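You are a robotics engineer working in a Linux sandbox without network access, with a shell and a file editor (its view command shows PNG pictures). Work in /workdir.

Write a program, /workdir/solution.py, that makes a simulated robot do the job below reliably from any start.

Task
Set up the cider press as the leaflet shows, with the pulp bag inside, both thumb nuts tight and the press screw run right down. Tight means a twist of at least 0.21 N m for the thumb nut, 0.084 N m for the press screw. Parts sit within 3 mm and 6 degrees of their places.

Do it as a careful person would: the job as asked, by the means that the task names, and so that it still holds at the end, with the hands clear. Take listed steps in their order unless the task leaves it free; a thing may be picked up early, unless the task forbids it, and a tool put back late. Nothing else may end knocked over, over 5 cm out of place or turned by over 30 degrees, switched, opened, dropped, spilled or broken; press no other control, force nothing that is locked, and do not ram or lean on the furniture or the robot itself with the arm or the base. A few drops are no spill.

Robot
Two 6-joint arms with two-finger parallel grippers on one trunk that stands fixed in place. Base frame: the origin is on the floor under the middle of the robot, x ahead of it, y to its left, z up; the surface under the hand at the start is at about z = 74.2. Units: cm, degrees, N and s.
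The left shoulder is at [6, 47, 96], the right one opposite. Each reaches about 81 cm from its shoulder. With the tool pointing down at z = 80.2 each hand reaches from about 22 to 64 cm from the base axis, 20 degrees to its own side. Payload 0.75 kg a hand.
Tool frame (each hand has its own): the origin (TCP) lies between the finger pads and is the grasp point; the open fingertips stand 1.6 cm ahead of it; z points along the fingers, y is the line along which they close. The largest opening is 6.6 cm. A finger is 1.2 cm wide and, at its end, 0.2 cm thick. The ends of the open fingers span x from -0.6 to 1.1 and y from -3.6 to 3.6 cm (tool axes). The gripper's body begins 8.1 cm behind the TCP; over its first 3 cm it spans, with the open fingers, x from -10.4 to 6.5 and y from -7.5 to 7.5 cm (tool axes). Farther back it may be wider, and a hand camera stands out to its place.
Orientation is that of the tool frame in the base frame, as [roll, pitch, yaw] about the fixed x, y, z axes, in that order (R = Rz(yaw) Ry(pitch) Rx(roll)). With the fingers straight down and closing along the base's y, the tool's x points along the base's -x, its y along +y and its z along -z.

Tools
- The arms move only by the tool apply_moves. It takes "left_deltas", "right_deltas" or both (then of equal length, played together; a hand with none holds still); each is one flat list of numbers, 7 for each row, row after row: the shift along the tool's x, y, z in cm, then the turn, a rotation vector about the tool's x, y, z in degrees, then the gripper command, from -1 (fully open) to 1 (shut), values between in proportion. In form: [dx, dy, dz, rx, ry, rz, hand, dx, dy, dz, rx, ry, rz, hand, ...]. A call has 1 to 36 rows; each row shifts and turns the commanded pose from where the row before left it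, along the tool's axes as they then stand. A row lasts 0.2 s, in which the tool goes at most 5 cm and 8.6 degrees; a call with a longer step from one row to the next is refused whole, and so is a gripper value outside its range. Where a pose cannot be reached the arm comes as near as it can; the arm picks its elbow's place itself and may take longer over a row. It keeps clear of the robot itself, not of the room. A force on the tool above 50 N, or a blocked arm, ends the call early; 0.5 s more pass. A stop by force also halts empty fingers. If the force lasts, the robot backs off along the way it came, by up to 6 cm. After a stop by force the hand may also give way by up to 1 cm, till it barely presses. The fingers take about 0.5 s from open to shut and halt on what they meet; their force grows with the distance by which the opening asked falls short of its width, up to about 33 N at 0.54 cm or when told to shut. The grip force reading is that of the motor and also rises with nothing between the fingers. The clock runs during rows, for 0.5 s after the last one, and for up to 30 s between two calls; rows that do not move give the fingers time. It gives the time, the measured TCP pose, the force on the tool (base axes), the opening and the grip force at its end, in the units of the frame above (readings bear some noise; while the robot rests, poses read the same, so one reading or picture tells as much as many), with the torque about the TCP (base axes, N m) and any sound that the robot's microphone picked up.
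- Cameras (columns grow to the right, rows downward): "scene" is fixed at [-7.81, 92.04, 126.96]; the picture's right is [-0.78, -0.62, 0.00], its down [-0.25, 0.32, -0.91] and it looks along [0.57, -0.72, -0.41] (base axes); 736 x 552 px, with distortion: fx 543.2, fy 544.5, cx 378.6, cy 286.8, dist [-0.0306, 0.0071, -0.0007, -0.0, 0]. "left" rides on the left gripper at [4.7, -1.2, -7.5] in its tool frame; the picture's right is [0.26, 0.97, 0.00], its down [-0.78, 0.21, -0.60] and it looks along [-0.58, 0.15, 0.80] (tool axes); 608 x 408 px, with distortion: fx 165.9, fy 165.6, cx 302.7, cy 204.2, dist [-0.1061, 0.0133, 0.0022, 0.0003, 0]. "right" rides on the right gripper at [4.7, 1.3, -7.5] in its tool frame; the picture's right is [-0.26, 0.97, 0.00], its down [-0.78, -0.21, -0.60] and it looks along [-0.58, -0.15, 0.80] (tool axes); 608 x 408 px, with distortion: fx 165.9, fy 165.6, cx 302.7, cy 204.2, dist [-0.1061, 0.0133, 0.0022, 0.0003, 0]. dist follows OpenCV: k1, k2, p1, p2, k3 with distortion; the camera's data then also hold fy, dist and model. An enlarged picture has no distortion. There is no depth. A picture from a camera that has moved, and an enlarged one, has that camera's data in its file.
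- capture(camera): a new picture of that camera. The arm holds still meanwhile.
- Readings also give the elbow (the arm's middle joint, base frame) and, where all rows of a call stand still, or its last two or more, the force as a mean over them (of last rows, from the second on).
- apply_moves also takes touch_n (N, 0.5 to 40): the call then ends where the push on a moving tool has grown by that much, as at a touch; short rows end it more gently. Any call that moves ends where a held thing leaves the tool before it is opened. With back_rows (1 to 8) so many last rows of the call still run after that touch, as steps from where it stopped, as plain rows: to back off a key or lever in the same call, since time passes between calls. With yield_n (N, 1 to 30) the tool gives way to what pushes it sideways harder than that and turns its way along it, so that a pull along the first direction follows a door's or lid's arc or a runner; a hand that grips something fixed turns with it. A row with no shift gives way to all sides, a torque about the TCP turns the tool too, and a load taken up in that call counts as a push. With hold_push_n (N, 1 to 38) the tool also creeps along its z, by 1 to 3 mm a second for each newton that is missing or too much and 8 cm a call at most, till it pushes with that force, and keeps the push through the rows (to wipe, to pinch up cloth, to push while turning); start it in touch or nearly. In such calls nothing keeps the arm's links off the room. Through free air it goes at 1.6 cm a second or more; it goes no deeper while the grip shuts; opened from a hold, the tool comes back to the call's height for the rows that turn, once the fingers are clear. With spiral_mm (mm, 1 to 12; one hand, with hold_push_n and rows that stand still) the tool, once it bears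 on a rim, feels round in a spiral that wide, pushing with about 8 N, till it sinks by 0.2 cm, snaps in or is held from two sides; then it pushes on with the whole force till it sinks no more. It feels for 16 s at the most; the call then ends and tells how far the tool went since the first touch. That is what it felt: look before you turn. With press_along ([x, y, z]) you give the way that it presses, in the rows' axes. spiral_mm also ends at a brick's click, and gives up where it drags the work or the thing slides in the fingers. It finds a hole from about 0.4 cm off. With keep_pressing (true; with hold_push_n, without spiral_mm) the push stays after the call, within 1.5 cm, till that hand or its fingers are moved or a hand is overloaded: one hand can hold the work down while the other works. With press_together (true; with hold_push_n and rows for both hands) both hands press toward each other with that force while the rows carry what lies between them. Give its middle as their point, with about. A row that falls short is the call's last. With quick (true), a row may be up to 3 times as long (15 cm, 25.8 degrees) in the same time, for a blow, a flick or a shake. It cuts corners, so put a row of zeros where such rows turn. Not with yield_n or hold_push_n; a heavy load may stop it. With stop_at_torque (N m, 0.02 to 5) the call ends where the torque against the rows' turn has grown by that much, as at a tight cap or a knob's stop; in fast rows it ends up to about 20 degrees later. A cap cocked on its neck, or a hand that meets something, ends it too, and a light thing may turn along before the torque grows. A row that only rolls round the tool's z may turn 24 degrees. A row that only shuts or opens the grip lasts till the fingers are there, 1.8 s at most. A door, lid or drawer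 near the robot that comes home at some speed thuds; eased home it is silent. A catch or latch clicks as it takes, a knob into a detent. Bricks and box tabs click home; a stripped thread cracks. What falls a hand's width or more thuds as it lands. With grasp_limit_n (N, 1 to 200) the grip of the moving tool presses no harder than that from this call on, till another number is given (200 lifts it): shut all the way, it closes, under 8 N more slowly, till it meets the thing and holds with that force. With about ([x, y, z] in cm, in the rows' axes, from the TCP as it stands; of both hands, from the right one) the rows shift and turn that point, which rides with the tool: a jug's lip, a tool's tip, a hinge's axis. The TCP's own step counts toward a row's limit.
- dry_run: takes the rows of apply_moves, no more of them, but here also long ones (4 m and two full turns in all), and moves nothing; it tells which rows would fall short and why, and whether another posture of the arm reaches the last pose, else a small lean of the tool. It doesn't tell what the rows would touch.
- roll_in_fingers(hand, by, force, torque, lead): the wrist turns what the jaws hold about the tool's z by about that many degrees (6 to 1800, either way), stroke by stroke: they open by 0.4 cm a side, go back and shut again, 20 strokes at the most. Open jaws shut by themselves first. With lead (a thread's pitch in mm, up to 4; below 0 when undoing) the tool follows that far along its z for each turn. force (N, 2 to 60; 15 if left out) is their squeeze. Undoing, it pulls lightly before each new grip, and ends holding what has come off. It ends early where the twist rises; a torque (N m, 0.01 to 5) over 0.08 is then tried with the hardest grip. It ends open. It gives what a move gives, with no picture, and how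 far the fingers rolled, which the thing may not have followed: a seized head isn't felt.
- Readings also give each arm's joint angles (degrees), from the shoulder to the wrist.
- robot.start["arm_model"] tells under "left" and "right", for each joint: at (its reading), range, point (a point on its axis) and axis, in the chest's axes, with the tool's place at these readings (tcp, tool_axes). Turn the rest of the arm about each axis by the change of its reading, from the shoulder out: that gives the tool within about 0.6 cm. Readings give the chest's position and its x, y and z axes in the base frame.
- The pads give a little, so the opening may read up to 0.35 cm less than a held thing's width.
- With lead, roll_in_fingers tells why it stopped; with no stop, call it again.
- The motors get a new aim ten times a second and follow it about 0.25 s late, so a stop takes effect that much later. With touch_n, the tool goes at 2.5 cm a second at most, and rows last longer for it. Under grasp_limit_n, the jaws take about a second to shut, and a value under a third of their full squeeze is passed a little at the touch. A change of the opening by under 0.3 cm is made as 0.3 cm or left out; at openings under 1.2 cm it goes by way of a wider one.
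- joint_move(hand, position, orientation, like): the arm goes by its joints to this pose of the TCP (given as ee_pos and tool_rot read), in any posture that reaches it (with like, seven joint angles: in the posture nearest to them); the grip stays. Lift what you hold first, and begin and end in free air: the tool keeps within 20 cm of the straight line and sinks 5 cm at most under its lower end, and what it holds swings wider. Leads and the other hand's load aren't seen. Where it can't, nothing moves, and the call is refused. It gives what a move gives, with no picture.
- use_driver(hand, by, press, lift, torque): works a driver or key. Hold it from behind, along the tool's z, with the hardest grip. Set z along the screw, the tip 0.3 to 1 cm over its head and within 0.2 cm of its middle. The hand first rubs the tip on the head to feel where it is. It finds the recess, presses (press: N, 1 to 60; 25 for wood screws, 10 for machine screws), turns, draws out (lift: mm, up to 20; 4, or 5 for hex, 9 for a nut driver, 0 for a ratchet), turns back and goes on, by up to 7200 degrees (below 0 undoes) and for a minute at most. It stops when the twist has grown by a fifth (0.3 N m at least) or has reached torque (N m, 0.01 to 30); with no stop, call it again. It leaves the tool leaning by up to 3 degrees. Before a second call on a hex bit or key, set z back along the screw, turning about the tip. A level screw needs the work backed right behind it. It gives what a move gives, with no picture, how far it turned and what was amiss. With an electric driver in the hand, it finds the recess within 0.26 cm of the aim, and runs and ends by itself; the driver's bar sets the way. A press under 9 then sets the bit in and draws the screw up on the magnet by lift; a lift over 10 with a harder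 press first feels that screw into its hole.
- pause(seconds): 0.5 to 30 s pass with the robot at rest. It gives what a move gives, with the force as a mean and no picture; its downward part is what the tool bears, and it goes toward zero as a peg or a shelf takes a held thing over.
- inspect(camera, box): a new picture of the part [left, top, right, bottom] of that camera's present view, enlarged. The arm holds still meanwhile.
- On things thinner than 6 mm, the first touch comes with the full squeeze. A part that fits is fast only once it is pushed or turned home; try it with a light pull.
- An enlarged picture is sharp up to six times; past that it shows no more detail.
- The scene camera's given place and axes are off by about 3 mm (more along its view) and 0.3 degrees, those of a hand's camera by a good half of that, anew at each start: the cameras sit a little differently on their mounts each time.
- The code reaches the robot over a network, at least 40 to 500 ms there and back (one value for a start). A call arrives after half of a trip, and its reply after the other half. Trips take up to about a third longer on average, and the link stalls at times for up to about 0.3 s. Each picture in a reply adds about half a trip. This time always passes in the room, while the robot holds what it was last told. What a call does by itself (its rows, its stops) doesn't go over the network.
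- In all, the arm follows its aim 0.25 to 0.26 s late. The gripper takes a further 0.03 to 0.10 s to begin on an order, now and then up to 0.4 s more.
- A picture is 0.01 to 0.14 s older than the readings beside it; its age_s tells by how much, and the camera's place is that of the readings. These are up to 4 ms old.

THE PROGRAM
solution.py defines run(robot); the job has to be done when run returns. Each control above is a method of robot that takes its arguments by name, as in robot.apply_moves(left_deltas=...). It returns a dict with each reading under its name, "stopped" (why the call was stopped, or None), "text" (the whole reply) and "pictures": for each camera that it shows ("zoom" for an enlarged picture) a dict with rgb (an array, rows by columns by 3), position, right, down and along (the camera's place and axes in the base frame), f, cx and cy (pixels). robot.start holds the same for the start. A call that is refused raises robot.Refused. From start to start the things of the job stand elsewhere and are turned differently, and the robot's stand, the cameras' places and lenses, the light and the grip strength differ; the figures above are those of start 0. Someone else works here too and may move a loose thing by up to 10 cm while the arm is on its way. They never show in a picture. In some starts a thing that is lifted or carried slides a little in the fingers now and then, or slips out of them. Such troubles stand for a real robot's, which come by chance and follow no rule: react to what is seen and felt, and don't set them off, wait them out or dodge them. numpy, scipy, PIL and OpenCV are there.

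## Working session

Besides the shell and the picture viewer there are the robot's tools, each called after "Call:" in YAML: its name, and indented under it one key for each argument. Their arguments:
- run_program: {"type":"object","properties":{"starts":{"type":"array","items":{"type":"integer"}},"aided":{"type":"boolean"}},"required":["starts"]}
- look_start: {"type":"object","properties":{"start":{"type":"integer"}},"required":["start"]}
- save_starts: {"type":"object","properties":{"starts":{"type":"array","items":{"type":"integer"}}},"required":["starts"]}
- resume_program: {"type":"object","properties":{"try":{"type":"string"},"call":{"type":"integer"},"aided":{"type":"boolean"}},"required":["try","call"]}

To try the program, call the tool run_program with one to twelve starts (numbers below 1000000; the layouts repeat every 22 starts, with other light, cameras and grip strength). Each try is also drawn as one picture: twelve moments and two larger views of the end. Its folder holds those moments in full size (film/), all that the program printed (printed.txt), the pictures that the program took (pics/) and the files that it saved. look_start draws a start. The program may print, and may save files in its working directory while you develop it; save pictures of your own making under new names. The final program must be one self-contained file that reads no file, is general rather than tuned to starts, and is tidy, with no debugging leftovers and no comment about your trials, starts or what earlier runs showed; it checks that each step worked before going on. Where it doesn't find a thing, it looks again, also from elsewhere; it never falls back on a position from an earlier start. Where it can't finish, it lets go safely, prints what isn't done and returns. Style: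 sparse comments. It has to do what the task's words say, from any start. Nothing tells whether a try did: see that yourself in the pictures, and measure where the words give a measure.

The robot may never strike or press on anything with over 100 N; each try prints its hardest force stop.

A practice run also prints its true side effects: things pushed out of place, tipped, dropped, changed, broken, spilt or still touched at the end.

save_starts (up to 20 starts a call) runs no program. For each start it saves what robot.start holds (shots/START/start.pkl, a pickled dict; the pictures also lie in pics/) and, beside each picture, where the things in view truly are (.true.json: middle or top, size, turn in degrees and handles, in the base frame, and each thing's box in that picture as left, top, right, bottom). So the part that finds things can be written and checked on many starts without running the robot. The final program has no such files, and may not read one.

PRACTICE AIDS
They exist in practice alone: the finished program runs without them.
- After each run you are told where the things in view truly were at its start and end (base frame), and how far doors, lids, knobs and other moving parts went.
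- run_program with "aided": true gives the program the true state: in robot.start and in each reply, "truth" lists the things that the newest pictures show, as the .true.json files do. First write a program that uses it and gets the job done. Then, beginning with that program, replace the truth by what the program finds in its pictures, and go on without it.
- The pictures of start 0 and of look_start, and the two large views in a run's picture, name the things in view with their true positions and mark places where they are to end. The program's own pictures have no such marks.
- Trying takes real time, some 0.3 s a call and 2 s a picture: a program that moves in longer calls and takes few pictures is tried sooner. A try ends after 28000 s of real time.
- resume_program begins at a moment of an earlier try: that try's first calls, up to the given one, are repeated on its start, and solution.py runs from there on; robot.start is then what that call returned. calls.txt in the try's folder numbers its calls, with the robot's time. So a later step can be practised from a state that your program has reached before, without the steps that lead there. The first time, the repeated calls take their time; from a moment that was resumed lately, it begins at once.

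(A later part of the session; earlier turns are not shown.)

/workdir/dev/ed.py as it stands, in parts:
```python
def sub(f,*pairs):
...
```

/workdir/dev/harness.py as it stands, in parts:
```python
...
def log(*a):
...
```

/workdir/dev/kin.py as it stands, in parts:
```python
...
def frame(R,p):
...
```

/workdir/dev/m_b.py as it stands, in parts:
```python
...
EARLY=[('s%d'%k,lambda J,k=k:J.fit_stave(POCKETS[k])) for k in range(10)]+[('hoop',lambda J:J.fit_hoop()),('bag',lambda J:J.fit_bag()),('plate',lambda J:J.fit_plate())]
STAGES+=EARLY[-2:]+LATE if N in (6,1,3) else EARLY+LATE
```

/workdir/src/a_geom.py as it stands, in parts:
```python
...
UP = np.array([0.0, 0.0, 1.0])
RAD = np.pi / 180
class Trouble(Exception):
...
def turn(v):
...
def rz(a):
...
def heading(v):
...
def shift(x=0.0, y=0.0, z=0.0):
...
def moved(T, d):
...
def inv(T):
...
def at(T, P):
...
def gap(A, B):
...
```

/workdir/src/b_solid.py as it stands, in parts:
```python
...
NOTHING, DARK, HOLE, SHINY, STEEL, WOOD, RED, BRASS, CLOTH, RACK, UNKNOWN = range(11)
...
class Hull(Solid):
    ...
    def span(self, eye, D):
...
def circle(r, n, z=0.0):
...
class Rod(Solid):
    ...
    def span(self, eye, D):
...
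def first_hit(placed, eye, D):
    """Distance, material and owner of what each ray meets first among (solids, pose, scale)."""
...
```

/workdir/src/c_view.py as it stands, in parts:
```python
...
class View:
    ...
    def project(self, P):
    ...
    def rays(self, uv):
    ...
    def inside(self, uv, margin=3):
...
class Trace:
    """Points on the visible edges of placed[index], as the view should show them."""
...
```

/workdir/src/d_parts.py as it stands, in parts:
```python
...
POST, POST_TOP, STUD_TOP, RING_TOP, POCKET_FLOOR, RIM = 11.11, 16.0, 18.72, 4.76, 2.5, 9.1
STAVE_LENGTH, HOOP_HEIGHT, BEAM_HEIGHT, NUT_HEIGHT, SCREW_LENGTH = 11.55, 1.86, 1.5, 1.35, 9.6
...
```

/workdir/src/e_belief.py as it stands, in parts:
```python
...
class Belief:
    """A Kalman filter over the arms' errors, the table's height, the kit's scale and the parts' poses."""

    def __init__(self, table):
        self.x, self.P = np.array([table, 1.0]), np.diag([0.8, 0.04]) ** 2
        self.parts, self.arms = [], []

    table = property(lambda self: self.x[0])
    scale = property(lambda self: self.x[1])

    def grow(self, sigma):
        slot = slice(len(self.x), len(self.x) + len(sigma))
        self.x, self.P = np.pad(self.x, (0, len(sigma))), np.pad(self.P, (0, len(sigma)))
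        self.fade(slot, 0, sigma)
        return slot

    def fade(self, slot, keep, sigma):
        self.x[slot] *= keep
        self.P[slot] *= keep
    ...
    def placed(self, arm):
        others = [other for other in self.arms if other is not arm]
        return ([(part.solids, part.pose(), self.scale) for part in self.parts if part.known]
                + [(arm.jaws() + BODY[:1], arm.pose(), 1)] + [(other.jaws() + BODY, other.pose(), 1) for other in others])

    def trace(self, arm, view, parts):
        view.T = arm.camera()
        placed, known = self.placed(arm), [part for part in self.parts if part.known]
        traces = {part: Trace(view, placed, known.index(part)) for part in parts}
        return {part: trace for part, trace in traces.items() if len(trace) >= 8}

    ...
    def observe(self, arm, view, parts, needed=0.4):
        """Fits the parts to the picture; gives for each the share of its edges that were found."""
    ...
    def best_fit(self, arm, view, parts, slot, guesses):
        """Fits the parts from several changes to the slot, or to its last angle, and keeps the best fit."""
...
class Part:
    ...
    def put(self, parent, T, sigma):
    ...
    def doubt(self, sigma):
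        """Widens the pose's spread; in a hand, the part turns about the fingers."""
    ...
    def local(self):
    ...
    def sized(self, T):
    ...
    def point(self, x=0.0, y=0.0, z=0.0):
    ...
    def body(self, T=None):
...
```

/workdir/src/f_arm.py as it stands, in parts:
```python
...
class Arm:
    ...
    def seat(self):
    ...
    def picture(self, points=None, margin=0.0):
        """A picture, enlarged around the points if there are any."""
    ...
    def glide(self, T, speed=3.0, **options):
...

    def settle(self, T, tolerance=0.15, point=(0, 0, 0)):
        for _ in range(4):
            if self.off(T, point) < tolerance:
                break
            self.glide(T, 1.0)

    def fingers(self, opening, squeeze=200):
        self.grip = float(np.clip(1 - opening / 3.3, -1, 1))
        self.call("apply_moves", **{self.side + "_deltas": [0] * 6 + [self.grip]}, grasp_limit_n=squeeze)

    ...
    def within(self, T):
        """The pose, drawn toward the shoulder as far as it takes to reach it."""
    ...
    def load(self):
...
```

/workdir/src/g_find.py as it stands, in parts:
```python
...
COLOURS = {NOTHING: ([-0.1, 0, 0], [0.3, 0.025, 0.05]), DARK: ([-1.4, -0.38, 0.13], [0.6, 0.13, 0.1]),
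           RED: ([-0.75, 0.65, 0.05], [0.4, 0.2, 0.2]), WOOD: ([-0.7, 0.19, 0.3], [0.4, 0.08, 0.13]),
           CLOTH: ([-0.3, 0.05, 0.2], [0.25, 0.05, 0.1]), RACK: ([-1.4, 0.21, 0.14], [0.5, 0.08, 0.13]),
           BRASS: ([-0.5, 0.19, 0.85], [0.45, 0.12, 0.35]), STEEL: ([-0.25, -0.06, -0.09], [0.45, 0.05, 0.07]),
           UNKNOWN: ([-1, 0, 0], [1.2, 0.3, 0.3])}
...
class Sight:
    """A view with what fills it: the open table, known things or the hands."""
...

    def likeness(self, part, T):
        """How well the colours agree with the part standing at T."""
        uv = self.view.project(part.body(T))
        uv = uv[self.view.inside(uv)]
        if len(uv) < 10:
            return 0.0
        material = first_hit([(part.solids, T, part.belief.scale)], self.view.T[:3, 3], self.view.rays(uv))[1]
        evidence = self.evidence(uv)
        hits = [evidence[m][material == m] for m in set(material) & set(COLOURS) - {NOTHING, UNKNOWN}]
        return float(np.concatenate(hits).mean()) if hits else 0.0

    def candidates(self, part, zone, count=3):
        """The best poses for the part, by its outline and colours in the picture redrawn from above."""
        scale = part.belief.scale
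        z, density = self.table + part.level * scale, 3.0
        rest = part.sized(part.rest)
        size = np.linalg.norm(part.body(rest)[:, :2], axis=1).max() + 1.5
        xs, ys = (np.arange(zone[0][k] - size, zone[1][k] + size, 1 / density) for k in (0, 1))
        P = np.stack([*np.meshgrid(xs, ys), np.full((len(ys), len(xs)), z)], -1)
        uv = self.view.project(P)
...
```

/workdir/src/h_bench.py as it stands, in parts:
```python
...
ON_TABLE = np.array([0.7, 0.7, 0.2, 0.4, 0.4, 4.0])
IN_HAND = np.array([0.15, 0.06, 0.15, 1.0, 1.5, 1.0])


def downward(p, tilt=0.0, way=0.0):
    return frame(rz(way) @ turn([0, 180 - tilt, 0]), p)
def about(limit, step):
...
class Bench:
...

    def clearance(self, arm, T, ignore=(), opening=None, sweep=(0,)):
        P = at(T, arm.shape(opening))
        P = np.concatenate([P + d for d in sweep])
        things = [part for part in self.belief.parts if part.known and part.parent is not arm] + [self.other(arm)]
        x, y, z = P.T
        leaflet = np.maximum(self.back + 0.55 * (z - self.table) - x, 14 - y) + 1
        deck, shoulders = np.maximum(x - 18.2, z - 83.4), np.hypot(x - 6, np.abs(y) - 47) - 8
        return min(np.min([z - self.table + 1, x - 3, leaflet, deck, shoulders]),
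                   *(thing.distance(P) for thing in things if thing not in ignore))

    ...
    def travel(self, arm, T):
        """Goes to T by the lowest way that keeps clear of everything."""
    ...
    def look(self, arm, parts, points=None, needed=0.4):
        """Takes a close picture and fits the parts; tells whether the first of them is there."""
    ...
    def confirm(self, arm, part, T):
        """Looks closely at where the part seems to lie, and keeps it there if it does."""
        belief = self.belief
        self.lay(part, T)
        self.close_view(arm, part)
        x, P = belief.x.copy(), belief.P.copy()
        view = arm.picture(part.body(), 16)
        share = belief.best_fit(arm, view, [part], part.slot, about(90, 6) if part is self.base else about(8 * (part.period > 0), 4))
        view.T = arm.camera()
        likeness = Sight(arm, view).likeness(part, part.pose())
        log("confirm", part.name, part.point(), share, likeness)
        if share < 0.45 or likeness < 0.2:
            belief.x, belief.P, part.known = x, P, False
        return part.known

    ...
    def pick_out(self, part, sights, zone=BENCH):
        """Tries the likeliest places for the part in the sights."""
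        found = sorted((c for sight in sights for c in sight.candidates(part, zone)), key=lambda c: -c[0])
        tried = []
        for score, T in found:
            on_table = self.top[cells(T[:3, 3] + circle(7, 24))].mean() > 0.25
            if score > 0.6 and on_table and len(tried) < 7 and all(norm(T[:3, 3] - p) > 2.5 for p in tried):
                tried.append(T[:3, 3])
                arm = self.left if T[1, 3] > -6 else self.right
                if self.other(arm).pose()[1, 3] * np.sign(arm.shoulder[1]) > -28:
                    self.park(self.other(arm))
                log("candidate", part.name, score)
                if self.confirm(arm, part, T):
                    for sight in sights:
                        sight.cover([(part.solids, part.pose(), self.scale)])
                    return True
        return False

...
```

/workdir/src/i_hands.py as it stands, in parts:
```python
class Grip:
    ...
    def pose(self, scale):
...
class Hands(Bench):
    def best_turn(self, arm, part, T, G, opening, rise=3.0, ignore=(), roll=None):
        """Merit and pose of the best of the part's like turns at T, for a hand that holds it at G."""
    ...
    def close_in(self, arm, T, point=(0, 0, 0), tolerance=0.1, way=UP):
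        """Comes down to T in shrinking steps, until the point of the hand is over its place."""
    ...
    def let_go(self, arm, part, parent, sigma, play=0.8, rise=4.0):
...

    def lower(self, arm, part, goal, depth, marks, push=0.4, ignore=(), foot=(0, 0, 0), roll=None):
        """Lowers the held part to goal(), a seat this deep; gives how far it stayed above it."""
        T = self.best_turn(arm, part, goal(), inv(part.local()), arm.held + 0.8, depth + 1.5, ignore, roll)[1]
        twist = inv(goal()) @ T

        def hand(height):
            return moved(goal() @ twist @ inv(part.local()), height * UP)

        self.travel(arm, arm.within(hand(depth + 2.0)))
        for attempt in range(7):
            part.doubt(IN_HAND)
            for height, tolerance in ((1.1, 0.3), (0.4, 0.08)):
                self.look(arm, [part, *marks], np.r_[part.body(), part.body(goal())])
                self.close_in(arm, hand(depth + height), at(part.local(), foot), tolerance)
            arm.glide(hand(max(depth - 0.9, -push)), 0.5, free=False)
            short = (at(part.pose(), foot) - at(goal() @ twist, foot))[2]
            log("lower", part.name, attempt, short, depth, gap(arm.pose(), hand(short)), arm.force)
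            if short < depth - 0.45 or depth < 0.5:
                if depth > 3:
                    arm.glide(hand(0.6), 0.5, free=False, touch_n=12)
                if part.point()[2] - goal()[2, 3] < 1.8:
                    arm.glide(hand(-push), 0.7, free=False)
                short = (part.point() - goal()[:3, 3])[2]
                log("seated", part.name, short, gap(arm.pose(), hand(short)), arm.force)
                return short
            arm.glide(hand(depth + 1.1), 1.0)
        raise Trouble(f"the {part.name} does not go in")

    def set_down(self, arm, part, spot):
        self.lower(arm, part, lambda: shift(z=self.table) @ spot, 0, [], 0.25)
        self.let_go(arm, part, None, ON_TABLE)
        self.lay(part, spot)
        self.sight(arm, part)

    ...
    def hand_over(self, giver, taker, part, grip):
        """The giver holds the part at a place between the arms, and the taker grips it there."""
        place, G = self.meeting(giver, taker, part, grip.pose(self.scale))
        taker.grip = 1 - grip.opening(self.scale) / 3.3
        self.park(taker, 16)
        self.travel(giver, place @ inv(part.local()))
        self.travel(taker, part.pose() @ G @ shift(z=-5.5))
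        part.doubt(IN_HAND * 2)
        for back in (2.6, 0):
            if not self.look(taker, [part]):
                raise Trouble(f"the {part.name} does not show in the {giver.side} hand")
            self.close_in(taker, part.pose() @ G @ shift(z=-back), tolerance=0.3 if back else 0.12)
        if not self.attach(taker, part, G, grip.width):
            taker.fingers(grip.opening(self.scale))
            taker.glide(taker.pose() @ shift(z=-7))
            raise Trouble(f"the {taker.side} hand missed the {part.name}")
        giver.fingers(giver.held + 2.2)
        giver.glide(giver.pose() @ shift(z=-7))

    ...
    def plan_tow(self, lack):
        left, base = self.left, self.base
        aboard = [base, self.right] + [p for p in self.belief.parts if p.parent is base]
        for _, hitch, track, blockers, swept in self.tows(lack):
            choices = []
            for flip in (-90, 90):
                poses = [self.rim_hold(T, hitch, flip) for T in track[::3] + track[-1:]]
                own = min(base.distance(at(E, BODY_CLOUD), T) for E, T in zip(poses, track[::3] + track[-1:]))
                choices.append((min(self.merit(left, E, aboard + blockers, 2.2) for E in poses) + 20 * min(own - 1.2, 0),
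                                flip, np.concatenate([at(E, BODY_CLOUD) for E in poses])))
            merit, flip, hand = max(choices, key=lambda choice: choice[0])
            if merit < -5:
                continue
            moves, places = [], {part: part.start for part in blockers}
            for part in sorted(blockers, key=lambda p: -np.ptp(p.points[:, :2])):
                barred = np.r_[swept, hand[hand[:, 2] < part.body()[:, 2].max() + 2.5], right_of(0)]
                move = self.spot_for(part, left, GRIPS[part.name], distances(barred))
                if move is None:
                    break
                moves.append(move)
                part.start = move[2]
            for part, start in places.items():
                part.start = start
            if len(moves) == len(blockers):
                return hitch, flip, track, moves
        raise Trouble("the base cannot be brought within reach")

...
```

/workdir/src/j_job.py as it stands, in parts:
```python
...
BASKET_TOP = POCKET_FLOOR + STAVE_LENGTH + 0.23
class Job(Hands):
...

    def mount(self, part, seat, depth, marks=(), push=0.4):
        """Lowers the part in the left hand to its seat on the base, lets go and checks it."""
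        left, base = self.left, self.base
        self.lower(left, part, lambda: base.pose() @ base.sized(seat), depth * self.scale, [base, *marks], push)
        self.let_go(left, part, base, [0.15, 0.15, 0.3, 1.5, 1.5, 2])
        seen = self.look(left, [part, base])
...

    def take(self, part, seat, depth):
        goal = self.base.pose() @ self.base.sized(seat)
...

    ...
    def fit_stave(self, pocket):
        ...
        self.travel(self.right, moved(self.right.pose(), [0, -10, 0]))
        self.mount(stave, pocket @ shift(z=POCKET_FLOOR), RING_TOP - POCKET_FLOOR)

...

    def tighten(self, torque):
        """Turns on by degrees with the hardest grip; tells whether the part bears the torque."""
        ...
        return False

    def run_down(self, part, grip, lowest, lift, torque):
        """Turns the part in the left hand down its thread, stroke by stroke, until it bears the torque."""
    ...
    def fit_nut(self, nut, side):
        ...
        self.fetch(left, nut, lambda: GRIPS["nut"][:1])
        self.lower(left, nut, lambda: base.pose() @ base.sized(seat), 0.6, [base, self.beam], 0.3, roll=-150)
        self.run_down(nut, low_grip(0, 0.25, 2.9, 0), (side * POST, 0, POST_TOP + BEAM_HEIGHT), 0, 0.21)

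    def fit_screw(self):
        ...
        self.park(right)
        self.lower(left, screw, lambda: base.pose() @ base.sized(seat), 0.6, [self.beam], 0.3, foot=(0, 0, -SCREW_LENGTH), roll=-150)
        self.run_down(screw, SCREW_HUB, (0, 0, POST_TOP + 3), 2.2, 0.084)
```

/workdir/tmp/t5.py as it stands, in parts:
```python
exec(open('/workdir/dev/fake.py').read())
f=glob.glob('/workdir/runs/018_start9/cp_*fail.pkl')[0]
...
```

View /workdir/tmp/a.png

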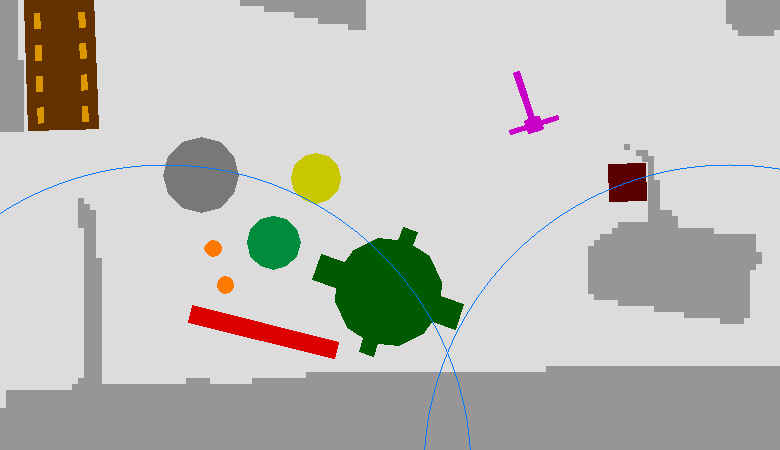

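```bash
cd /workdir && cat src/b_solid.py | head -30; grep -h "confirm" runs/01[0-8]*/log.txt | sed 's/\[ */[/; s/  */ /g' | awk '{n=NF; printf "%s %.2f %.2f\n",$4,$(n-1),$n}' | sort | awk '{a[$1]=a[$1]" "$2"/"$3} END{for(k in a)print k":"a[k]}'; ls shots | tr '\n' ' '; ls runs | tr '\n' ' '; du -sh runs; df -h . | tail -1
```

```text
# ---------------------------------------------------------------- solids

NOTHING, DARK, HOLE, SHINY, STEEL, WOOD, RED, BRASS, CLOTH, RACK, UNKNOWN = range(11)
# Brightness rank of each material; the sign of an edge is trusted where ranks differ by 2 or more.
RANK = np.array([3, 1, -1, 3, np.nan, 2, 2, np.nan, 2.5, 1, np.nan])


class Solid:
    """A convex solid with convex holes, given in its own frame T within a part."""

    def __init__(self, material, T=None, holes=(), traced=True, creases=False):
        self.material, self.holes, self.traced, self.creases = material, holes, traced, creases
        self.T = np.eye(4) if T is None else T
        self.back = inv(self.T)

    def cast(self, eye, D):
        t0, t1 = self.span(at(self.back, eye), D @ self.T[:3, :3])
        t0 = np.maximum(t0, 0)
        material = np.full(len(D), self.material)
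        hit = np.flatnonzero(t0 < t1)
        for hole in self.holes if len(hit) else ():
            s0, s1 = hole.span(at(hole.back, eye), D[hit] @ hole.T[:3, :3])
            inside = (s0 <= t0[hit]) & (s1 > t0[hit])
            t0[hit[inside]] = s1[inside]
            material[hit[inside]] = hole.material
        return np.where(t0 < t1, t0, np.inf), material


bag: 0.03/0.13 0.04/0.36 0.05/0.02 0.07/0.01 0.09/0.20 0.39/0.01 0.39/0.01 0.39/0.02 0.39/0.02 0.39/0.03 0.39/0.04 0.39/0.08 0.39/0.08 0.39/0.15 0.39/0.16 0.39/0.20 0.39/0.21 0.39/0.37 0.39/0.38 0.39/0.48 0.47/0.49 0.48/0.53 0.52/0.55 0.54/0.60 0.56/0.53 0.59/0.61 0.69/0.50 0.71/0.64 0.74/0.71 0.76/0.61 0.77/0.54 0.79/0.62 0.81/0.53 0.83/0.54 0.83/0.63 0.83/0.67 0.83/0.73 0.83/0.73 0.84/0.51 0.84/0.54 0.84/0.55 0.84/0.57 0.84/0.67 0.84/0.67 0.85/0.58 0.85/0.64 0.85/0.72 0.86/0.53 0.86/0.58 0.91/0.66 0.92/0.67 0.92/0.68 0.94/0.68
nut: 0.81/0.88 0.83/0.54 0.83/0.88 0.84/0.56 0.84/0.61 0.84/0.86 0.84/0.86 0.84/0.88 0.85/0.90 0.86/0.78 0.87/0.68 0.87/0.80 0.88/0.85 0.89/0.65 0.89/0.68 0.89/0.70 0.89/0.70 0.89/0.76 0.89/0.81 0.89/0.84 0.89/0.86 0.90/0.46 0.90/0.56 0.90/0.70 0.90/0.73 0.90/0.74 0.90/0.76 0.90/0.76 0.90/0.78 0.90/0.82 0.90/0.85 0.90/0.97 0.91/0.49 0.91/0.58 0.91/0.65 0.91/0.66 0.91/0.68 0.91/0.68 0.91/0.70 0.91/0.86 0.91/0.86 0.91/0.88 0.91/0.97 0.91/0.99 0.92/0.63 0.92/0.65 0.92/0.72 0.92/0.73 0.92/0.83 0.92/0.87 0.92/0.95 0.92/0.97 0.92/0.97 0.92/0.98 0.93/0.46 0.93/0.57 0.94/0.94 0.95/0.77 0.95/0.91 0.95/0.92 0.95/0.98 0.96/0.91 0.97/0.56 0.97/0.93 0.97/0.95 0.98/0.97 0.98/0.98
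base: 0.61/0.58 0.90/0.68 0.90/0.74 0.93/0.70 0.94/0.67 0.94/0.71
beam: 0.82/0.78 0.83/0.67 0.90/0.68 0.94/0.77 0.95/0.58 0.95/0.72 0.95/0.73 0.95/0.73 0.95/0.73 0.95/0.75 0.95/0.78 0.95/0.82 0.96/0.72 0.96/0.76 0.97/0.69 0.97/0.73 0.97/0.74 0.97/0.75 0.97/0.79 0.97/0.79 0.97/0.81 0.98/0.72 0.98/0.73 0.98/0.73 0.98/0.73 0.98/0.74 0.98/0.74 0.98/0.75 0.98/0.75 0.98/0.76 0.98/0.76 0.98/0.77 0.99/0.74 0.99/0.75 0.99/0.76 0.99/0.76
plate: 0.85/0.94 0.87/0.92 0.88/0.91 0.89/0.92 0.89/0.94 0.90/0.90 0.90/0.90 0.90/0.90 0.90/0.91 0.90/0.92 0.90/0.92 0.90/0.93 0.90/0.95 0.90/0.96 0.91/0.84 0.91/0.84 0.91/0.84 0.91/0.95 0.92/0.96 0.93/0.95 0.95/0.89 0.95/0.95 0.95/0.95 0.96/0.94 0.96/0.94 0.96/0.95 0.97/0.90 0.97/0.91 0.97/0.91 0.97/0.94 0.97/0.95 0.97/0.95 0.97/0.95 0.97/0.95 0.97/0.95 0.98/0.91
hoop: 0.10/0.05 0.10/0.35 0.15/0.58 0.40/0.51 0.63/0.52 0.66/0.64 0.82/0.88 0.87/0.54 0.90/0.53 0.90/0.53 0.90/0.86 0.94/0.92 0.95/0.72 0.96/0.84 0.97/0.47 0.97/0.55 0.97/0.63 0.97/0.72 0.97/0.77 0.97/0.83 0.97/0.93 0.98/0.50 0.98/0.54 0.98/0.54 0.98/0.56 0.98/0.87 0.98/0.88 0.98/0.93 0.98/0.93 0.98/0.93 0.99/0.45 0.99/0.48 0.99/0.49 0.99/0.54 0.99/0.54 0.99/0.87 0.99/0.87 1.00/0.87 1.00/0.91
holder: 0.08/0.12 0.09/0.31 0.11/0.06 0.11/0.17 0.24/0.34 0.28/0.38 0.34/0.37 0.39/0.06 0.39/0.14 0.39/0.18 0.39/0.23 0.39/0.25 0.39/0.26 0.39/0.32 0.39/0.36 0.41/0.40 0.53/0.36 0.58/0.35 0.63/0.46 0.64/0.26 0.64/0.52 0.65/0.52 0.67/0.35 0.67/0.52 0.67/0.55 0.68/0.32 0.68/0.33 0.68/0.35 0.68/0.46 0.70/0.34 0.70/0.48 0.81/0.20 0.82/0.21 0.96/0.46 0.99/0.67 0.99/0.68
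screw: 0.51/0.62 0.52/0.50 0.52/0.58 0.55/0.57 0.57/0.55 0.58/0.54 0.58/0.57 0.60/0.55 0.60/0.60 0.60/0.64 0.64/0.65 0.65/0.59 0.67/0.57 0.69/0.65 0.70/0.46 0.70/0.59 0.71/0.58 0.75/0.75 0.76/0.41 0.76/0.65 0.76/0.67 0.77/0.60 0.77/0.66 0.78/0.62 0.79/0.63 0.80/0.40
rack: 0.17/0.38 0.20/0.15 0.23/0.43 0.30/0.52 0.31/0.16 0.39/0.08 0.39/0.08 0.39/0.08 0.39/0.11 0.39/0.16 0.39/0.19 0.39/0.23 0.39/0.24 0.39/0.24 0.39/0.25 0.39/0.25 0.39/0.26 0.39/0.30 0.39/0.30 0.39/0.35 0.39/0.37 0.39/0.43 0.39/0.53 0.39/0.57 0.70/0.21 0.78/0.72 0.79/0.53 0.81/0.57 0.82/0.51 0.83/0.25 0.84/0.26 0.86/0.28 0.86/0.46 0.86/0.46 0.86/0.47 0.88/0.47 0.89/0.27 0.90/0.39 0.90/0.53 0.91/0.27 0.92/0.27 0.92/0.27 0.92/0.44 0.93/0.44 0.94/0.47 0.94/0.48 0.94/0.53 0.94/0.53 0.95/0.57 0.96/0.53
0 1 10 11 2 3 4 5 6 7 8 9 002_start0 003_start0 004_start0 005_start4 005_start5 006_start5 007_start1 008_start0 008_start1 008_start10 008_start11 008_start2 008_start3 008_start4 008_start6 008_start7 008_start8 008_start9 009_start0 009_start1 009_start11 009_start3 009_start6 009_start7 009_start8 009_start9 010_start0 010_start2 010_start5 010_start9 011_start0 011_start3 011_start4 011_start6 012_start0 012_start1 012_start10 012_start11 012_start6 012_start7 012_start8 012_start9 013_start0 013_start2 013_start6 013_start9 014_start1 014_start11 014_start2 014_start6 015_start1 015_start11 015_start2 015_start6 016_start0 017_start2 018_start0 018_start1 018_start2 018_start3 018_start4 018_start5 018_start6 018_start9 5.6G	runs
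/dev/vda        252G  7.0G   75G   9% /
```

```bash
cd /workdir && grep -c truth runs/018_start2/replies.txt; tail -22 runs/018_start2/replies.txt | cut -c1-300; ls runs/018_start2/pics | tail -4; ls runs/018_start2/film; python3 -c "
import json;d=json.load(open('/workdir/shots/2/pics/000_scene.true.json'));print(json.dumps(d)[:3500])"
```

```text
0
chest axes: [[1.0, 0.0, 0.0003], [0.0, 1.0, -0.0001], [-0.0003, 0.0001, 1.0]]
#693 apply_moves real 1238 cpu 77 rss 284 {'left_deltas': 5}
time: 1211.5
left_ee_pos: [32.08, 16.79, 95.37]
left_tool_rot: [176.0, 12.6, -81.9]
left_wrist_force: [0.3, -0.1, -2.1]
left_moment: [-0.07, -0.03, 0.02]
left_opening: 2.69
left_grasp_force: 32.4
left_joint angles: [50.7, 18.8, 0.0, 86.0, -3.0, 88.0, 149.7]
left_elbow: [15.7, 35.11, 122.5]
right_ee_pos: [25.23, -36.52, 107.89]
right_tool_rot: [-175.1, -1.3, -179.0]
right_wrist_force: [0.8, -0.2, -1.2]
right_moment: [0.03, 0.0, 0.02]
right_opening: 3.05
right_grasp_force: 0.1
right_joint angles: [31.7, -24.1, 0.0, 110.3, -3.5, 97.4, 30.3]
right_elbow: [0.18, -50.6, 125.8]
left joints allow a turn about the tool's z of: [320.0, -20.0]
chest position: [-0.0, -0.0, 96.01]
chest axes: [[1.0, 0.0, 0.0], [0.0, 1.0, 0.0], [0.0, 0.0, 1.0]]
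744_zoom.json
744_zoom.png
747_zoom.json
747_zoom.png
00_0s.png
01_40s.png
02_81s.png
03_140s.png
04_201s.png
05_289s.png
06_410s.png
07_561s.png
08_737s.png
09_909s.png
10_1063s.png
11_1212s.png
{"time_s": 0.0, "things": [{"name": "press base", "centre": [51.8, 10.3, 83.3], "size": [25.8, 19.9, 18.5], "yaw": -10.0, "tilt": 0, "foot_top_z": [74.0, 92.5], "box": [286, 195, 371, 305]}, {"name": "oak stave", "centre": [24.3, -15.6, 80.7], "size": [2.5, 1.0, 11.5], "yaw": -78.0, "tilt": 0, "foot_top_z": [75.0, 86.4], "box": [502, 229, 512, 269]}, {"name": "oak stave", "centre": [25.4, -20.9, 80.7], "size": [2.5, 1.0, 11.5], "yaw": -78.0, "tilt": 0, "foot_top_z": [75.0, 86.4], "box": [510, 223, 521, 265]}, {"name": "oak stave", "centre": [26.5, -26.1, 80.7], "size": [2.5, 1.0, 11.5], "yaw": -78.0, "tilt": 0, "foot_top_z": [75.0, 86.4], "box": [518, 216, 529, 260]}, {"name": "oak stave", "centre": [27.6, -31.3, 80.7], "size": [2.5, 1.0, 11.5], "yaw": -78.0, "tilt": 0, "foot_top_z": [75.0, 86.4], "box": [526, 209, 536, 253]}, {"name": "oak stave", "centre": [28.7, -36.6, 80.7], "size": [2.5, 1.0, 11.5], "yaw": -78.0, "tilt": 0, "foot_top_z": [75.0, 86.4], "box": [533, 203, 543, 246]}, {"name": "oak stave", "centre": [31.8, -14.1, 80.7], "size": [2.5, 1.0, 11.5], "yaw": -78.0, "tilt": 0, "foot_top_z": [75.0, 86.4], "box": [469, 224, 480, 270]}, {"name": "oak stave", "centre": [32.9, -19.3, 80.7], "size": [2.5, 1.0, 11.5], "yaw": -78.0, "tilt": 0, "foot_top_z": [75.0, 86.4], "box": [478, 218, 488, 262]}, {"name": "oak stave", "centre": [34.0, -24.5, 80.7], "size": [2.5, 1.0, 11.5], "yaw": -78.0, "tilt": 0, "foot_top_z": [75.0, 86.4], "box": [486, 211, 496, 255]}, {"name": "oak stave", "centre": [35.1, -29.8, 80.7], "size": [2.5, 1.0, 11.5], "yaw": -78.0, "tilt": 0, "foot_top_z":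 [75.0, 86.4], "box": [495, 205, 505, 247]}, {"name": "oak stave", "centre": [36.2, -35.0, 80.7], "size": [2.5, 1.0, 11.5], "yaw": -78.0, "tilt": 0, "foot_top_z": [75.0, 86.4], "box": [502, 199, 512, 240]}, {"name": "top hoop", "centre": [26.8, 56.7, 74.9], "size": [12.8, 12.8, 1.8], "yaw": 154.0, "tilt": 0, "foot_top_z": [74.0, 75.8], "box": [194, 392, 264, 449]}, {"name": "pulp bag", "centre": [38.7, 36.7, 79.9], "size": [8.5, 8.5, 11.7], "yaw": 176.0, "tilt": 0, "foot_top_z": [74.0, 85.7], "box": [256, 290, 305, 361]}, {"name": "pressing plate", "centre": [46.5, 57.5, 75.3], "size": [9.1, 9.1, 2.7], "yaw": 9.0, "tilt": 0, "foot_top_z": [74.0, 76.7], "box": [131, 362, 187, 396]}, {"name": "crossbeam", "centre": [22.9, 23.2, 74.9], "size": [25.8, 2.9, 1.8], "yaw": -76.0, "tilt": 0, "foot_top_z": [74.0, 75.8]}, {"name": "thumb nut", "centre": [31.3, -1.0, 74.7], "size": [2.9, 2.9, 1.3], "yaw": 18.0, "tilt": 0, "foot_top_z": [74.0, 75.3], "box": [432, 289, 447, 300]}]}
```

View /workdir/runs/018_start2/film.png

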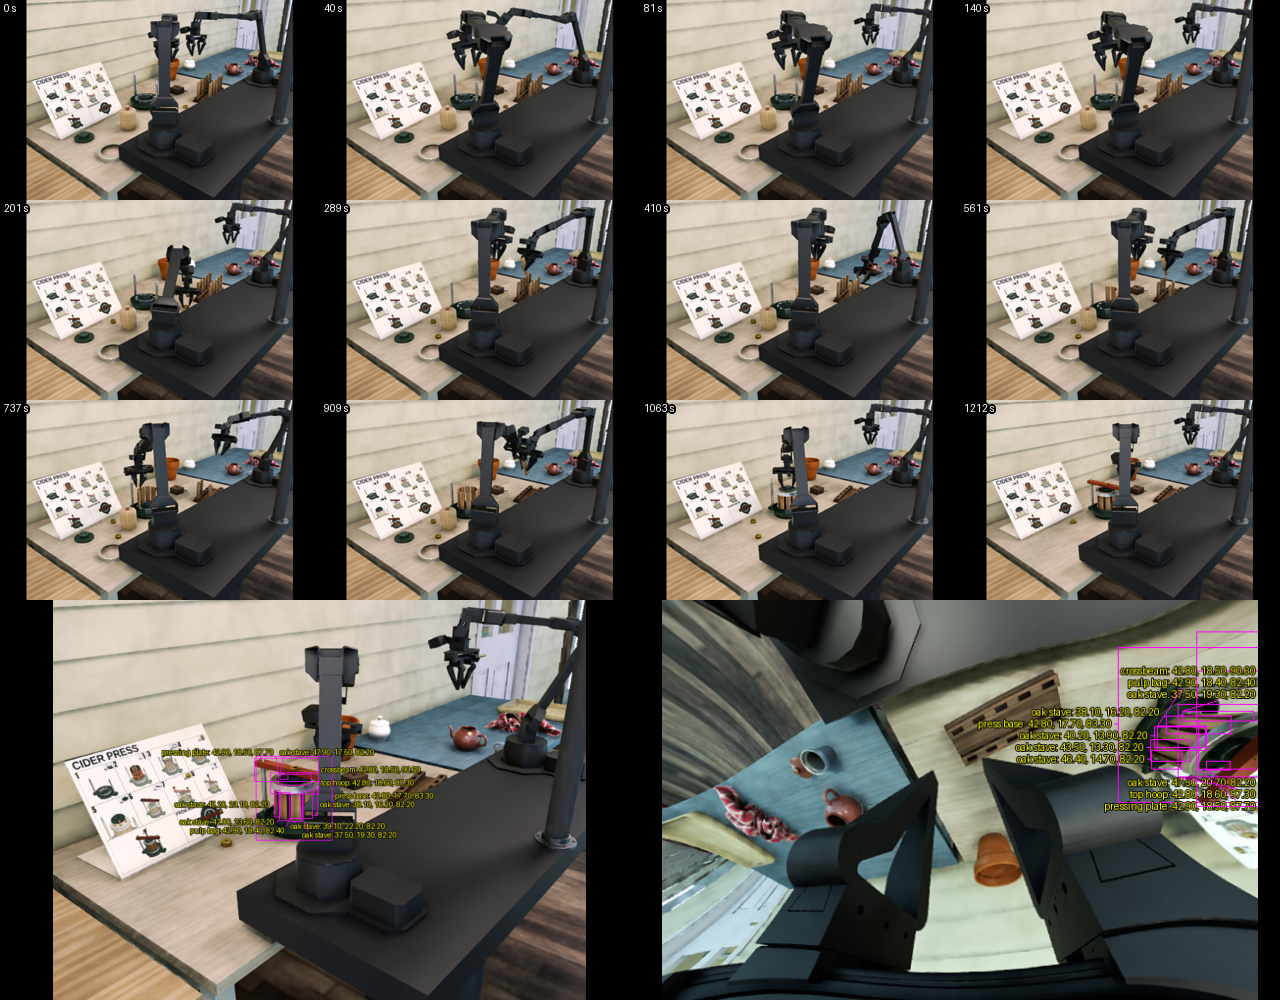

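```bash
cd /workdir && cat dev/ed.py && cat > tmp/e1.py <<'E'
import sys;sys.path.insert(0,'/workdir/dev')
from ed import *
span('g_find','    def likeness','    def candidates','''    def likeness(self, arm, parts):
        """How well the colours agree with the parts standing where they are believed to."""
        uv = self.view.project(np.concatenate([part.body() for part in parts]))
        uv = uv[self.view.inside(uv)]
        if len(uv) < 10:
            return 0.0
        _, material, owner = first_hit(arm.belief.placed(arm), self.view.T[:3, 3], self.view.rays(uv))
        evidence, own = self.evidence(uv), np.isin(owner, [arm.belief.known.index(part) for part in parts])
        hits = [evidence[m][own & (material == m)] for m in set(material[own]) & set(COLOURS) - {UNKNOWN}]
        return float(np.concatenate(hits).mean()) if hits else 0.0

''')
sub('e_belief',('''    scale = property(lambda self: self.x[1])
''','''    scale = property(lambda self: self.x[1])
    known = property(lambda self: [part for part in self.parts if part.known])
'''),('for part in self.parts if part.known]\n                +','for part in self.known]\n                +'),
('''        placed, known = self.placed(arm), [part for part in self.parts if part.known]
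        traces = {part: Trace(view, placed, known.index(part)) for part in parts}''','''        placed = self.placed(arm)
        traces = {part: Trace(view, placed, self.known.index(part)) for part in parts}'''))
E
python3 tmp/e1.py; grep -n "if p.known\|if part.known" src/*.py; sed -n 30,113p src/b_solid.py
```

```text
def sub(f,*pairs):
    f='/workdir/src/'+f+'.py' if '/' not in f else f
    s=open(f).read()
    for a,b in pairs:
        assert s.count(a)==1,(f,s.count(a),a)
        s=s.replace(a,b)
    open(f,'w').write(s)
def span(f,a,b,new):
    f='/workdir/src/'+f+'.py' if '/' not in f else f
    s=open(f).read();i=s.index(a);j=s.index(b,i+1) if b else len(s)
    open(f,'w').write(s[:i]+new+s[j:])
src/e_belief.py:19:    known = property(lambda self: [part for part in self.parts if part.known])
src/f_arm.py:243:        return [part for part in self.belief.parts if part.known and part.parent is self]
src/h_bench.py:57:        things = [part for part in self.belief.parts if part.known and part.parent is not arm] + [self.other(arm)]
src/h_bench.py:163:                        == [p for p in self.belief.parts if p.known].index(part)) for T in poses]
src/h_bench.py:237:        known = np.concatenate([part.body()[:, 1::-1] for part in self.belief.parts if part.known]) + [70, 0]
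src/i_hands.py:210:        others = np.concatenate([p.body() for p in self.belief.parts if p.known and p is not part])
src/i_hands.py:283:        things = [p for p in self.belief.parts if p.known and p.parent is None and p is not self.base]

def plane_span(N, b, eye, D):
    rate = D @ N.T
    rate[np.abs(rate) < 1e-9] = 1e-9
    t = (b - N @ eye) / rate
    return np.where(rate < 0, t, -np.inf).max(1), np.where(rate > 0, t, np.inf).min(1)


class Hull(Solid):
    def __init__(self, points, material, **kw):
        super().__init__(material, **kw)
        self.points = np.asarray(points, float)
        planes = np.unique(ConvexHull(self.points).equations.round(6), axis=0)
        self.N, self.b = planes[:, :3], -planes[:, 3]
        self.lines = []

    def span(self, eye, D):
        return plane_span(self.N, self.b, eye, D)

    def distance(self, P):
        return (at(self.back, P) @ self.N.T - self.b).max(1)

    def outline(self, eye):
        return self.lines


class Prism(Hull):
    def __init__(self, corners, z0, z1, material, **kw):
        low, high = (np.c_[corners, np.full(len(corners), z)] for z in (z0, z1))
        super().__init__(np.r_[low, high], material, **kw)
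        self.lines = [np.array(pair) for A, B in ((high, np.roll(high, 1, 0)), (low, np.roll(low, 1, 0)), (low, high))
                      for pair in zip(A, B)]


def block(x, y, z0, z1, material, **kw):
    x0, x1 = x if isinstance(x, tuple) else (-x, x)
    y0, y1 = y if isinstance(y, tuple) else (-y, y)
    return Prism([(x0, y0), (x1, y0), (x1, y1), (x0, y1)], z0, z1, material, **kw)


def circle(r, n, z=0.0):
    a = np.arange(n) * 2 * np.pi / n
    return np.c_[r * np.cos(a), r * np.sin(a), np.full(n, z)]


class Rod(Solid):
    def __init__(self, r, z0, z1, material, **kw):
        super().__init__(material, **kw)
        self.r, self.z0, self.z1 = r, z0, z1
        self.points = np.r_[circle(r, 12, z0), circle(r, 12, z1)]

    def span(self, eye, D):
        t0, t1 = plane_span(np.array([UP, -UP]), np.array([self.z1, -self.z0]), eye, D)
        a, b = (D[:, :2] ** 2).sum(1) + 1e-12, D[:, :2] @ eye[:2]
        root = b * b - a * (eye[:2] @ eye[:2] - self.r ** 2)
        half = np.sqrt(np.maximum(root, 0))
        return np.maximum(t0, (-b - half) / a), np.where(root > 0, np.minimum(t1, (-b + half) / a), -np.inf)

    def distance(self, P):
        x, y, z = at(self.back, P).T
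        return np.maximum(np.hypot(x, y) - self.r, np.maximum(z - self.z1, self.z0 - z))

    def outline(self, eye):
        lines = [np.r_[c, c[:1]] for c in (circle(self.r, 96, self.z1), circle(self.r, 96, self.z0))]
        d = norm(eye[:2])
        if self.z1 - self.z0 < 0.15:
            return lines[:1]
        if d > self.r:
            for side in (-1, 1):
                p = self.r * bearing(heading(eye) + side * np.arccos(self.r / d) / RAD)
                lines.append(np.array([p + self.z0 * UP, p + self.z1 * UP]))
        return lines


def first_hit(placed, eye, D):
    """Distance, material and owner of what each ray meets first among (solids, pose, scale)."""
    near, material, owner = np.full(len(D), np.inf), np.full(len(D), NOTHING), np.full(len(D), -1)
    for k, (solids, T, scale) in enumerate(placed):
        e, d = at(inv(T), eye) / scale, D @ T[:3, :3] / scale
        for solid in solids:
            t, m = solid.cast(e, d)
            closer = t < near
            near[closer], material[closer], owner[closer] = t[closer], m[closer], k
    return near, material, owner
```

```bash
cd /workdir && cat > tmp/e2.py <<'E'
import sys;sys.path.insert(0,'/workdir/dev')
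from ed import *
sub('f_arm',('for part in self.belief.parts if part.known and part.parent is self','for part in self.belief.known if part.parent is self'))
span('f_arm','    def settle','    def fingers','')
sub('h_bench',('for part in self.belief.parts if part.known and part.parent is not arm','for part in self.belief.known if part.parent is not arm'),
('[p for p in self.belief.parts if p.known].index','self.belief.known.index'),
('for part in self.belief.parts if part.known])','for part in self.belief.known])'),
('''        likeness = Sight(arm, view).likeness(part, part.pose())
''','''        likeness = min(Sight(arm, view).likeness(arm, parts) for parts in [[part]] + [self.aboard(part)] * (part is self.rack) if parts)
'''),
('circle(7, 24))].mean() > 0.25','circle(np.ptp(part.points[:, 0]) / 2 + 4, 24))].mean() > 0.25'),
('''    def clearance(''','''    def aboard(self, carrier):
        return [part for part in self.belief.known if part.parent is carrier]

    def clearance('''),
('''            belief.x, belief.P, part.known = x, P, False
''','''            belief.x, belief.P, part.known = x, P, False
'''),
('''IN_HAND = np.array([0.15, 0.06, 0.15, 1.0, 1.5, 1.0])
''','''IN_HAND = np.array([0.15, 0.06, 0.15, 1.0, 1.5, 1.0])
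JOGGED = np.array([0.08, 0.08, 0.05, 0.03, 0.03, 0.4])
SEATED = np.array([0.08, 0.08, 0.08, 0.4, 0.4, 1.0])
'''))
sub('i_hands',('for p in self.belief.parts if p.known and p is not part','for p in self.belief.known if p is not part'),
('[p for p in self.belief.parts if p.known and p.parent is None and p is not self.base]','[p for p in self.aboard(None) if p is not self.base]'),
('[base, self.right] + [p for p in self.belief.parts if p.parent is base]','[base, self.right] + self.aboard(base)'))
span('i_hands','    def lower','    def set_down','''    def check_hold(self, arm, part, marks=(), points=None):
        """Looks at a held part, with the marks beside it, and follows it if it has slid in the fingers."""
        belief, T = self.belief, part.local()
        part.doubt(IN_HAND)
        x, P = belief.x.copy(), belief.P.copy()
        share = belief.observe(arm, arm.picture(part.body() if points is None else points, 14), [part, *marks])[part]
        if share < 0.62:
            first = (share + 0.08, belief.x, belief.P)
            belief.x, belief.P = x, P
            part.doubt(3 * IN_HAND)
            guesses = [gap(T, frame(turn([0, a, 0])) @ T) for a in about(40, 8)]
            share = belief.best_fit(arm, arm.picture(part.body(), 45), [part, *marks], part.slot, guesses)
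            log("slid", part.name, first[0] - 0.08, share, gap(T, part.local()))
            share, belief.x, belief.P = max(first, (share, belief.x, belief.P), key=lambda fit: fit[0])
        if share < 0.4:
            raise Trouble(f"the {part.name} does not show in the {part.parent.side} hand")

    def lower(self, arm, part, goal, depth, marks=(), push=0.4, foot=(0, 0, 0), roll=None, rim=0.0):
        """Lowers the held part to goal(), a seat this deep; gives how far it stayed above it.

        A shallow seat that seems to be missed is compared with its rim, which is felt that far aside."""
        twist = inv(goal()) @ self.best_turn(arm, part, goal(), inv(part.local()), arm.held + 0.8, depth + 1.5, roll=roll)[1]

        def hand(height, aside=0):
            return moved(goal() @ twist @ inv(part.local()), height * UP + aside)

        def sink(height, aside=0, **options):
            arm.glide(hand(height, aside), 0.5, free=False, **options)
            return (at(part.pose(), foot) - at(goal() @ twist, foot))[2]

        self.travel(arm, arm.within(hand(depth + 2.0)))
        mouth, stuck = depth - 0.45 if depth else np.inf, False
        for attempt, aside in enumerate([0, 0, 0, *circle(0.15, 4)]):
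            self.base.doubt(JOGGED)
            for height, tolerance in ((1.1, 0.3), (0.4, 0.08)):
                self.check_hold(arm, part, marks, np.r_[part.body(), part.body(goal())])
                self.close_in(arm, hand(depth + height, aside), at(part.local(), foot), tolerance)
            short = sink(max(depth - 0.9, -push), aside)
            log("lower", part.name, attempt, short, depth, gap(arm.pose(), hand(short)), arm.force)
            if short < mouth:
                if short > 1.2:
                    short = sink(0.6, touch_n=12)
                if short < 1.8 and depth > 0.9 - push:
                    short = sink(-push)
                log("seated", part.name, short, gap(arm.pose(), hand(short)), arm.force)
                if short < 0.6 or stuck:
                    return short
                stuck = True
            arm.glide(hand(depth + 1.1), 1.0)
            if rim and not attempt:
                aside = rim * arm.pose()[:3, 1]
                self.close_in(arm, hand(depth + 0.4, aside), at(part.local(), foot), 0.15)
                mouth = sink(depth - 0.9, aside) - 0.25
                log("rim", mouth + 0.25, arm.force)
                arm.glide(hand(depth + 1.1, aside), 1.0)
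        raise Trouble(f"the {part.name} does not go in")

''')
sub('i_hands',('@ spot, 0, [], 0.25)','@ spot, 0, push=0.25)'),
('''        part.doubt(IN_HAND * 2)
        for back in (2.6, 0):
            if not self.look(taker, [part]):
                raise Trouble(f"the {part.name} does not show in the {giver.side} hand")
''','''        part.doubt(IN_HAND * 1.7)
        for back in (2.6, 0):
            self.check_hold(taker, part)
'''))
span('j_job','    def mount','    def take','''    def tap(self, part, point):
        """Presses on a point of the part with the shut fingers; gives how far above its place it is."""
        left = self.left
        T = frame(left.pose()[:3, :3], part.point(*point)) @ shift(-0.2, 0, -1.65)
        left.fingers(0)
        self.close_in(left, moved(T, 2.8 * UP), tolerance=0.15)
        left.glide(moved(T, -0.5 * UP), 0.5, free=False, touch_n=12)
        high = (left.pose() - T)[2, 3]
        log("tap", part.name, high, left.force)
        left.glide(left.within(moved(T, 5 * UP)), 1.5)
        return high

    def mount(self, part, seat, depth, top, marks=()):
        """Lowers the part in the left hand to its seat on the base, lets go and checks it."""
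        left, base = self.left, self.base
        short = self.lower(left, part, lambda: base.pose() @ base.sized(seat), depth * self.scale, [base, *marks])
        self.let_go(left, part, base, 4 * SEATED)
        left_at = part.local()
        part.put(base, frame(rz(heading(left_at[:3, 0])), seat[:3, 3] * self.scale), SEATED)
        seen = self.look(left, [part, base], needed=0.5)
        log("mounted", part.name, seen, short, part.local()[:3, 3] / self.scale - seat[:3, 3], part.local()[:3, 2] / RAD)
        if (short > 0.45 or not seen) and abs(self.tap(part, top)) > 0.5:
            part.put(base, left_at, 4 * SEATED)
            raise Trouble(f"the {part.name} is not in its seat")

''')
span('j_job','        self.mount(stave,','    def tighten','''        self.mount(stave, pocket @ shift(z=POCKET_FLOOR), RING_TOP - POCKET_FLOOR, (0, 0, STAVE_LENGTH))

    def fit(self, part, level, mouth, top, marks=()):
        self.take(part, shift(z=level), mouth - level)
        self.mount(part, shift(z=level), mouth - level, top, marks)

    def fit_hoop(self):
        self.fit(self.hoop, BASKET_TOP - HOOP_HEIGHT, BASKET_TOP - 0.23, (0, 5.6, HOOP_HEIGHT))

    def fit_bag(self):
        self.fit(self.bag, 2.55, BASKET_TOP, (0, 0, 11.87), [self.hoop])

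    def fit_plate(self):
        self.fit(self.plate, 12.5, BASKET_TOP, (1.5, 0, 2.7), [self.hoop])

    def fit_beam(self):
        self.fit(self.beam, POST_TOP, STUD_TOP, (3, 0, BEAM_HEIGHT))

''')
sub('j_job',('0.3, roll=-150)\n        self.run_down(nut','0.3, roll=-150, rim=0.9)\n        self.run_down(nut'),
('[self.beam], 0.3, foot=(0, 0, -SCREW_LENGTH), roll=-150)','[self.beam], 0.3, -SCREW_LENGTH * self.scale * UP, -150, 1.15)'))
E
python3 tmp/e2.py; sed -i 's/if N in (6,1,3)/if N in (0,1,3,4,5,6,9)/' dev/m_b.py; cat dev/build.py dev/dbg.py; python3 dev/build.py dev/m_b.py; export OMP_NUM_THREADS=1 OPENBLAS_NUM_THREADS=1; rm runs/018_start9/cp_*kit.pkl;  python3 tmp/t3.py 2
```

```text
import sys; sys.path.insert(0,'/workdir/dev')
from dbg import source
s=source()
if len(sys.argv)>1: s+=open('/workdir/dev/harness.py').read()+'\n'+open(sys.argv[1]).read()
open('/workdir/solution.py','w').write(s); compile(s,'solution.py','exec')
import sys,json,pickle,glob,os,time
sys.path.insert(0,'/workdir/dev')
from mont import mont
import numpy as np, cv2
np.set_printoptions(precision=2,suppress=True,linewidth=200)
def source(upto='zz'):
    return ''.join(open(f).read() for f in sorted(glob.glob('/workdir/src/*.py')) if os.path.basename(f)[0]<=upto)
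def loadpic(path):
    p=json.load(open(path+'.json'));p['rgb']=cv2.imread(path+'.png')[:,:,::-1].copy();return p
def overlay(view,traces,k=2,gamma=.75,good=None):
    im=cv2.resize(view.rgb[:,:,::-1],None,fx=k,fy=k,interpolation=cv2.INTER_CUBIC)
    im=(255*(im/255.)**gamma).astype(np.uint8)
    for tr in traces:
        if not len(tr):continue
        fine=.7+.025*view.f[0]/tr.far.mean()
        tr.search(int(2.5*fine)+2);d,w=tr.misses(tr.uv,fine)
        for uv,n,ww in zip(tr.uv,tr.normal,w):
            t=np.array([-n[1],n[0]]);a,b=((uv+s*t+.5)*k-.5 for s in(-.6,.6))
            cv2.line(im,tuple(np.round(a*16).astype(int)),tuple(np.round(b*16).astype(int)),(255,0,255) if ww>.2 else (255,200,0),1,cv2.LINE_AA,4)
    return im
2 tow t 98 cpu 5 ['nut', 'nut']
2 t 1144 cpu 32
```

```bash
cd /workdir && python3 - <<'E'
import sys;sys.path.insert(0,'/workdir/dev')
from ed import *
sub('e_belief',('for part in self.parts if part.known])','for part in self.parts if part.known and getattr(part.parent, "known", True)])'))
E
sed -i 's/if N in (0,1,3,4,5,6,9)/if N in (0,1,3,4,5,6,7,9)/' dev/m_b.py; python3 dev/build.py dev/m_b.py
```

```text
(no output)
```

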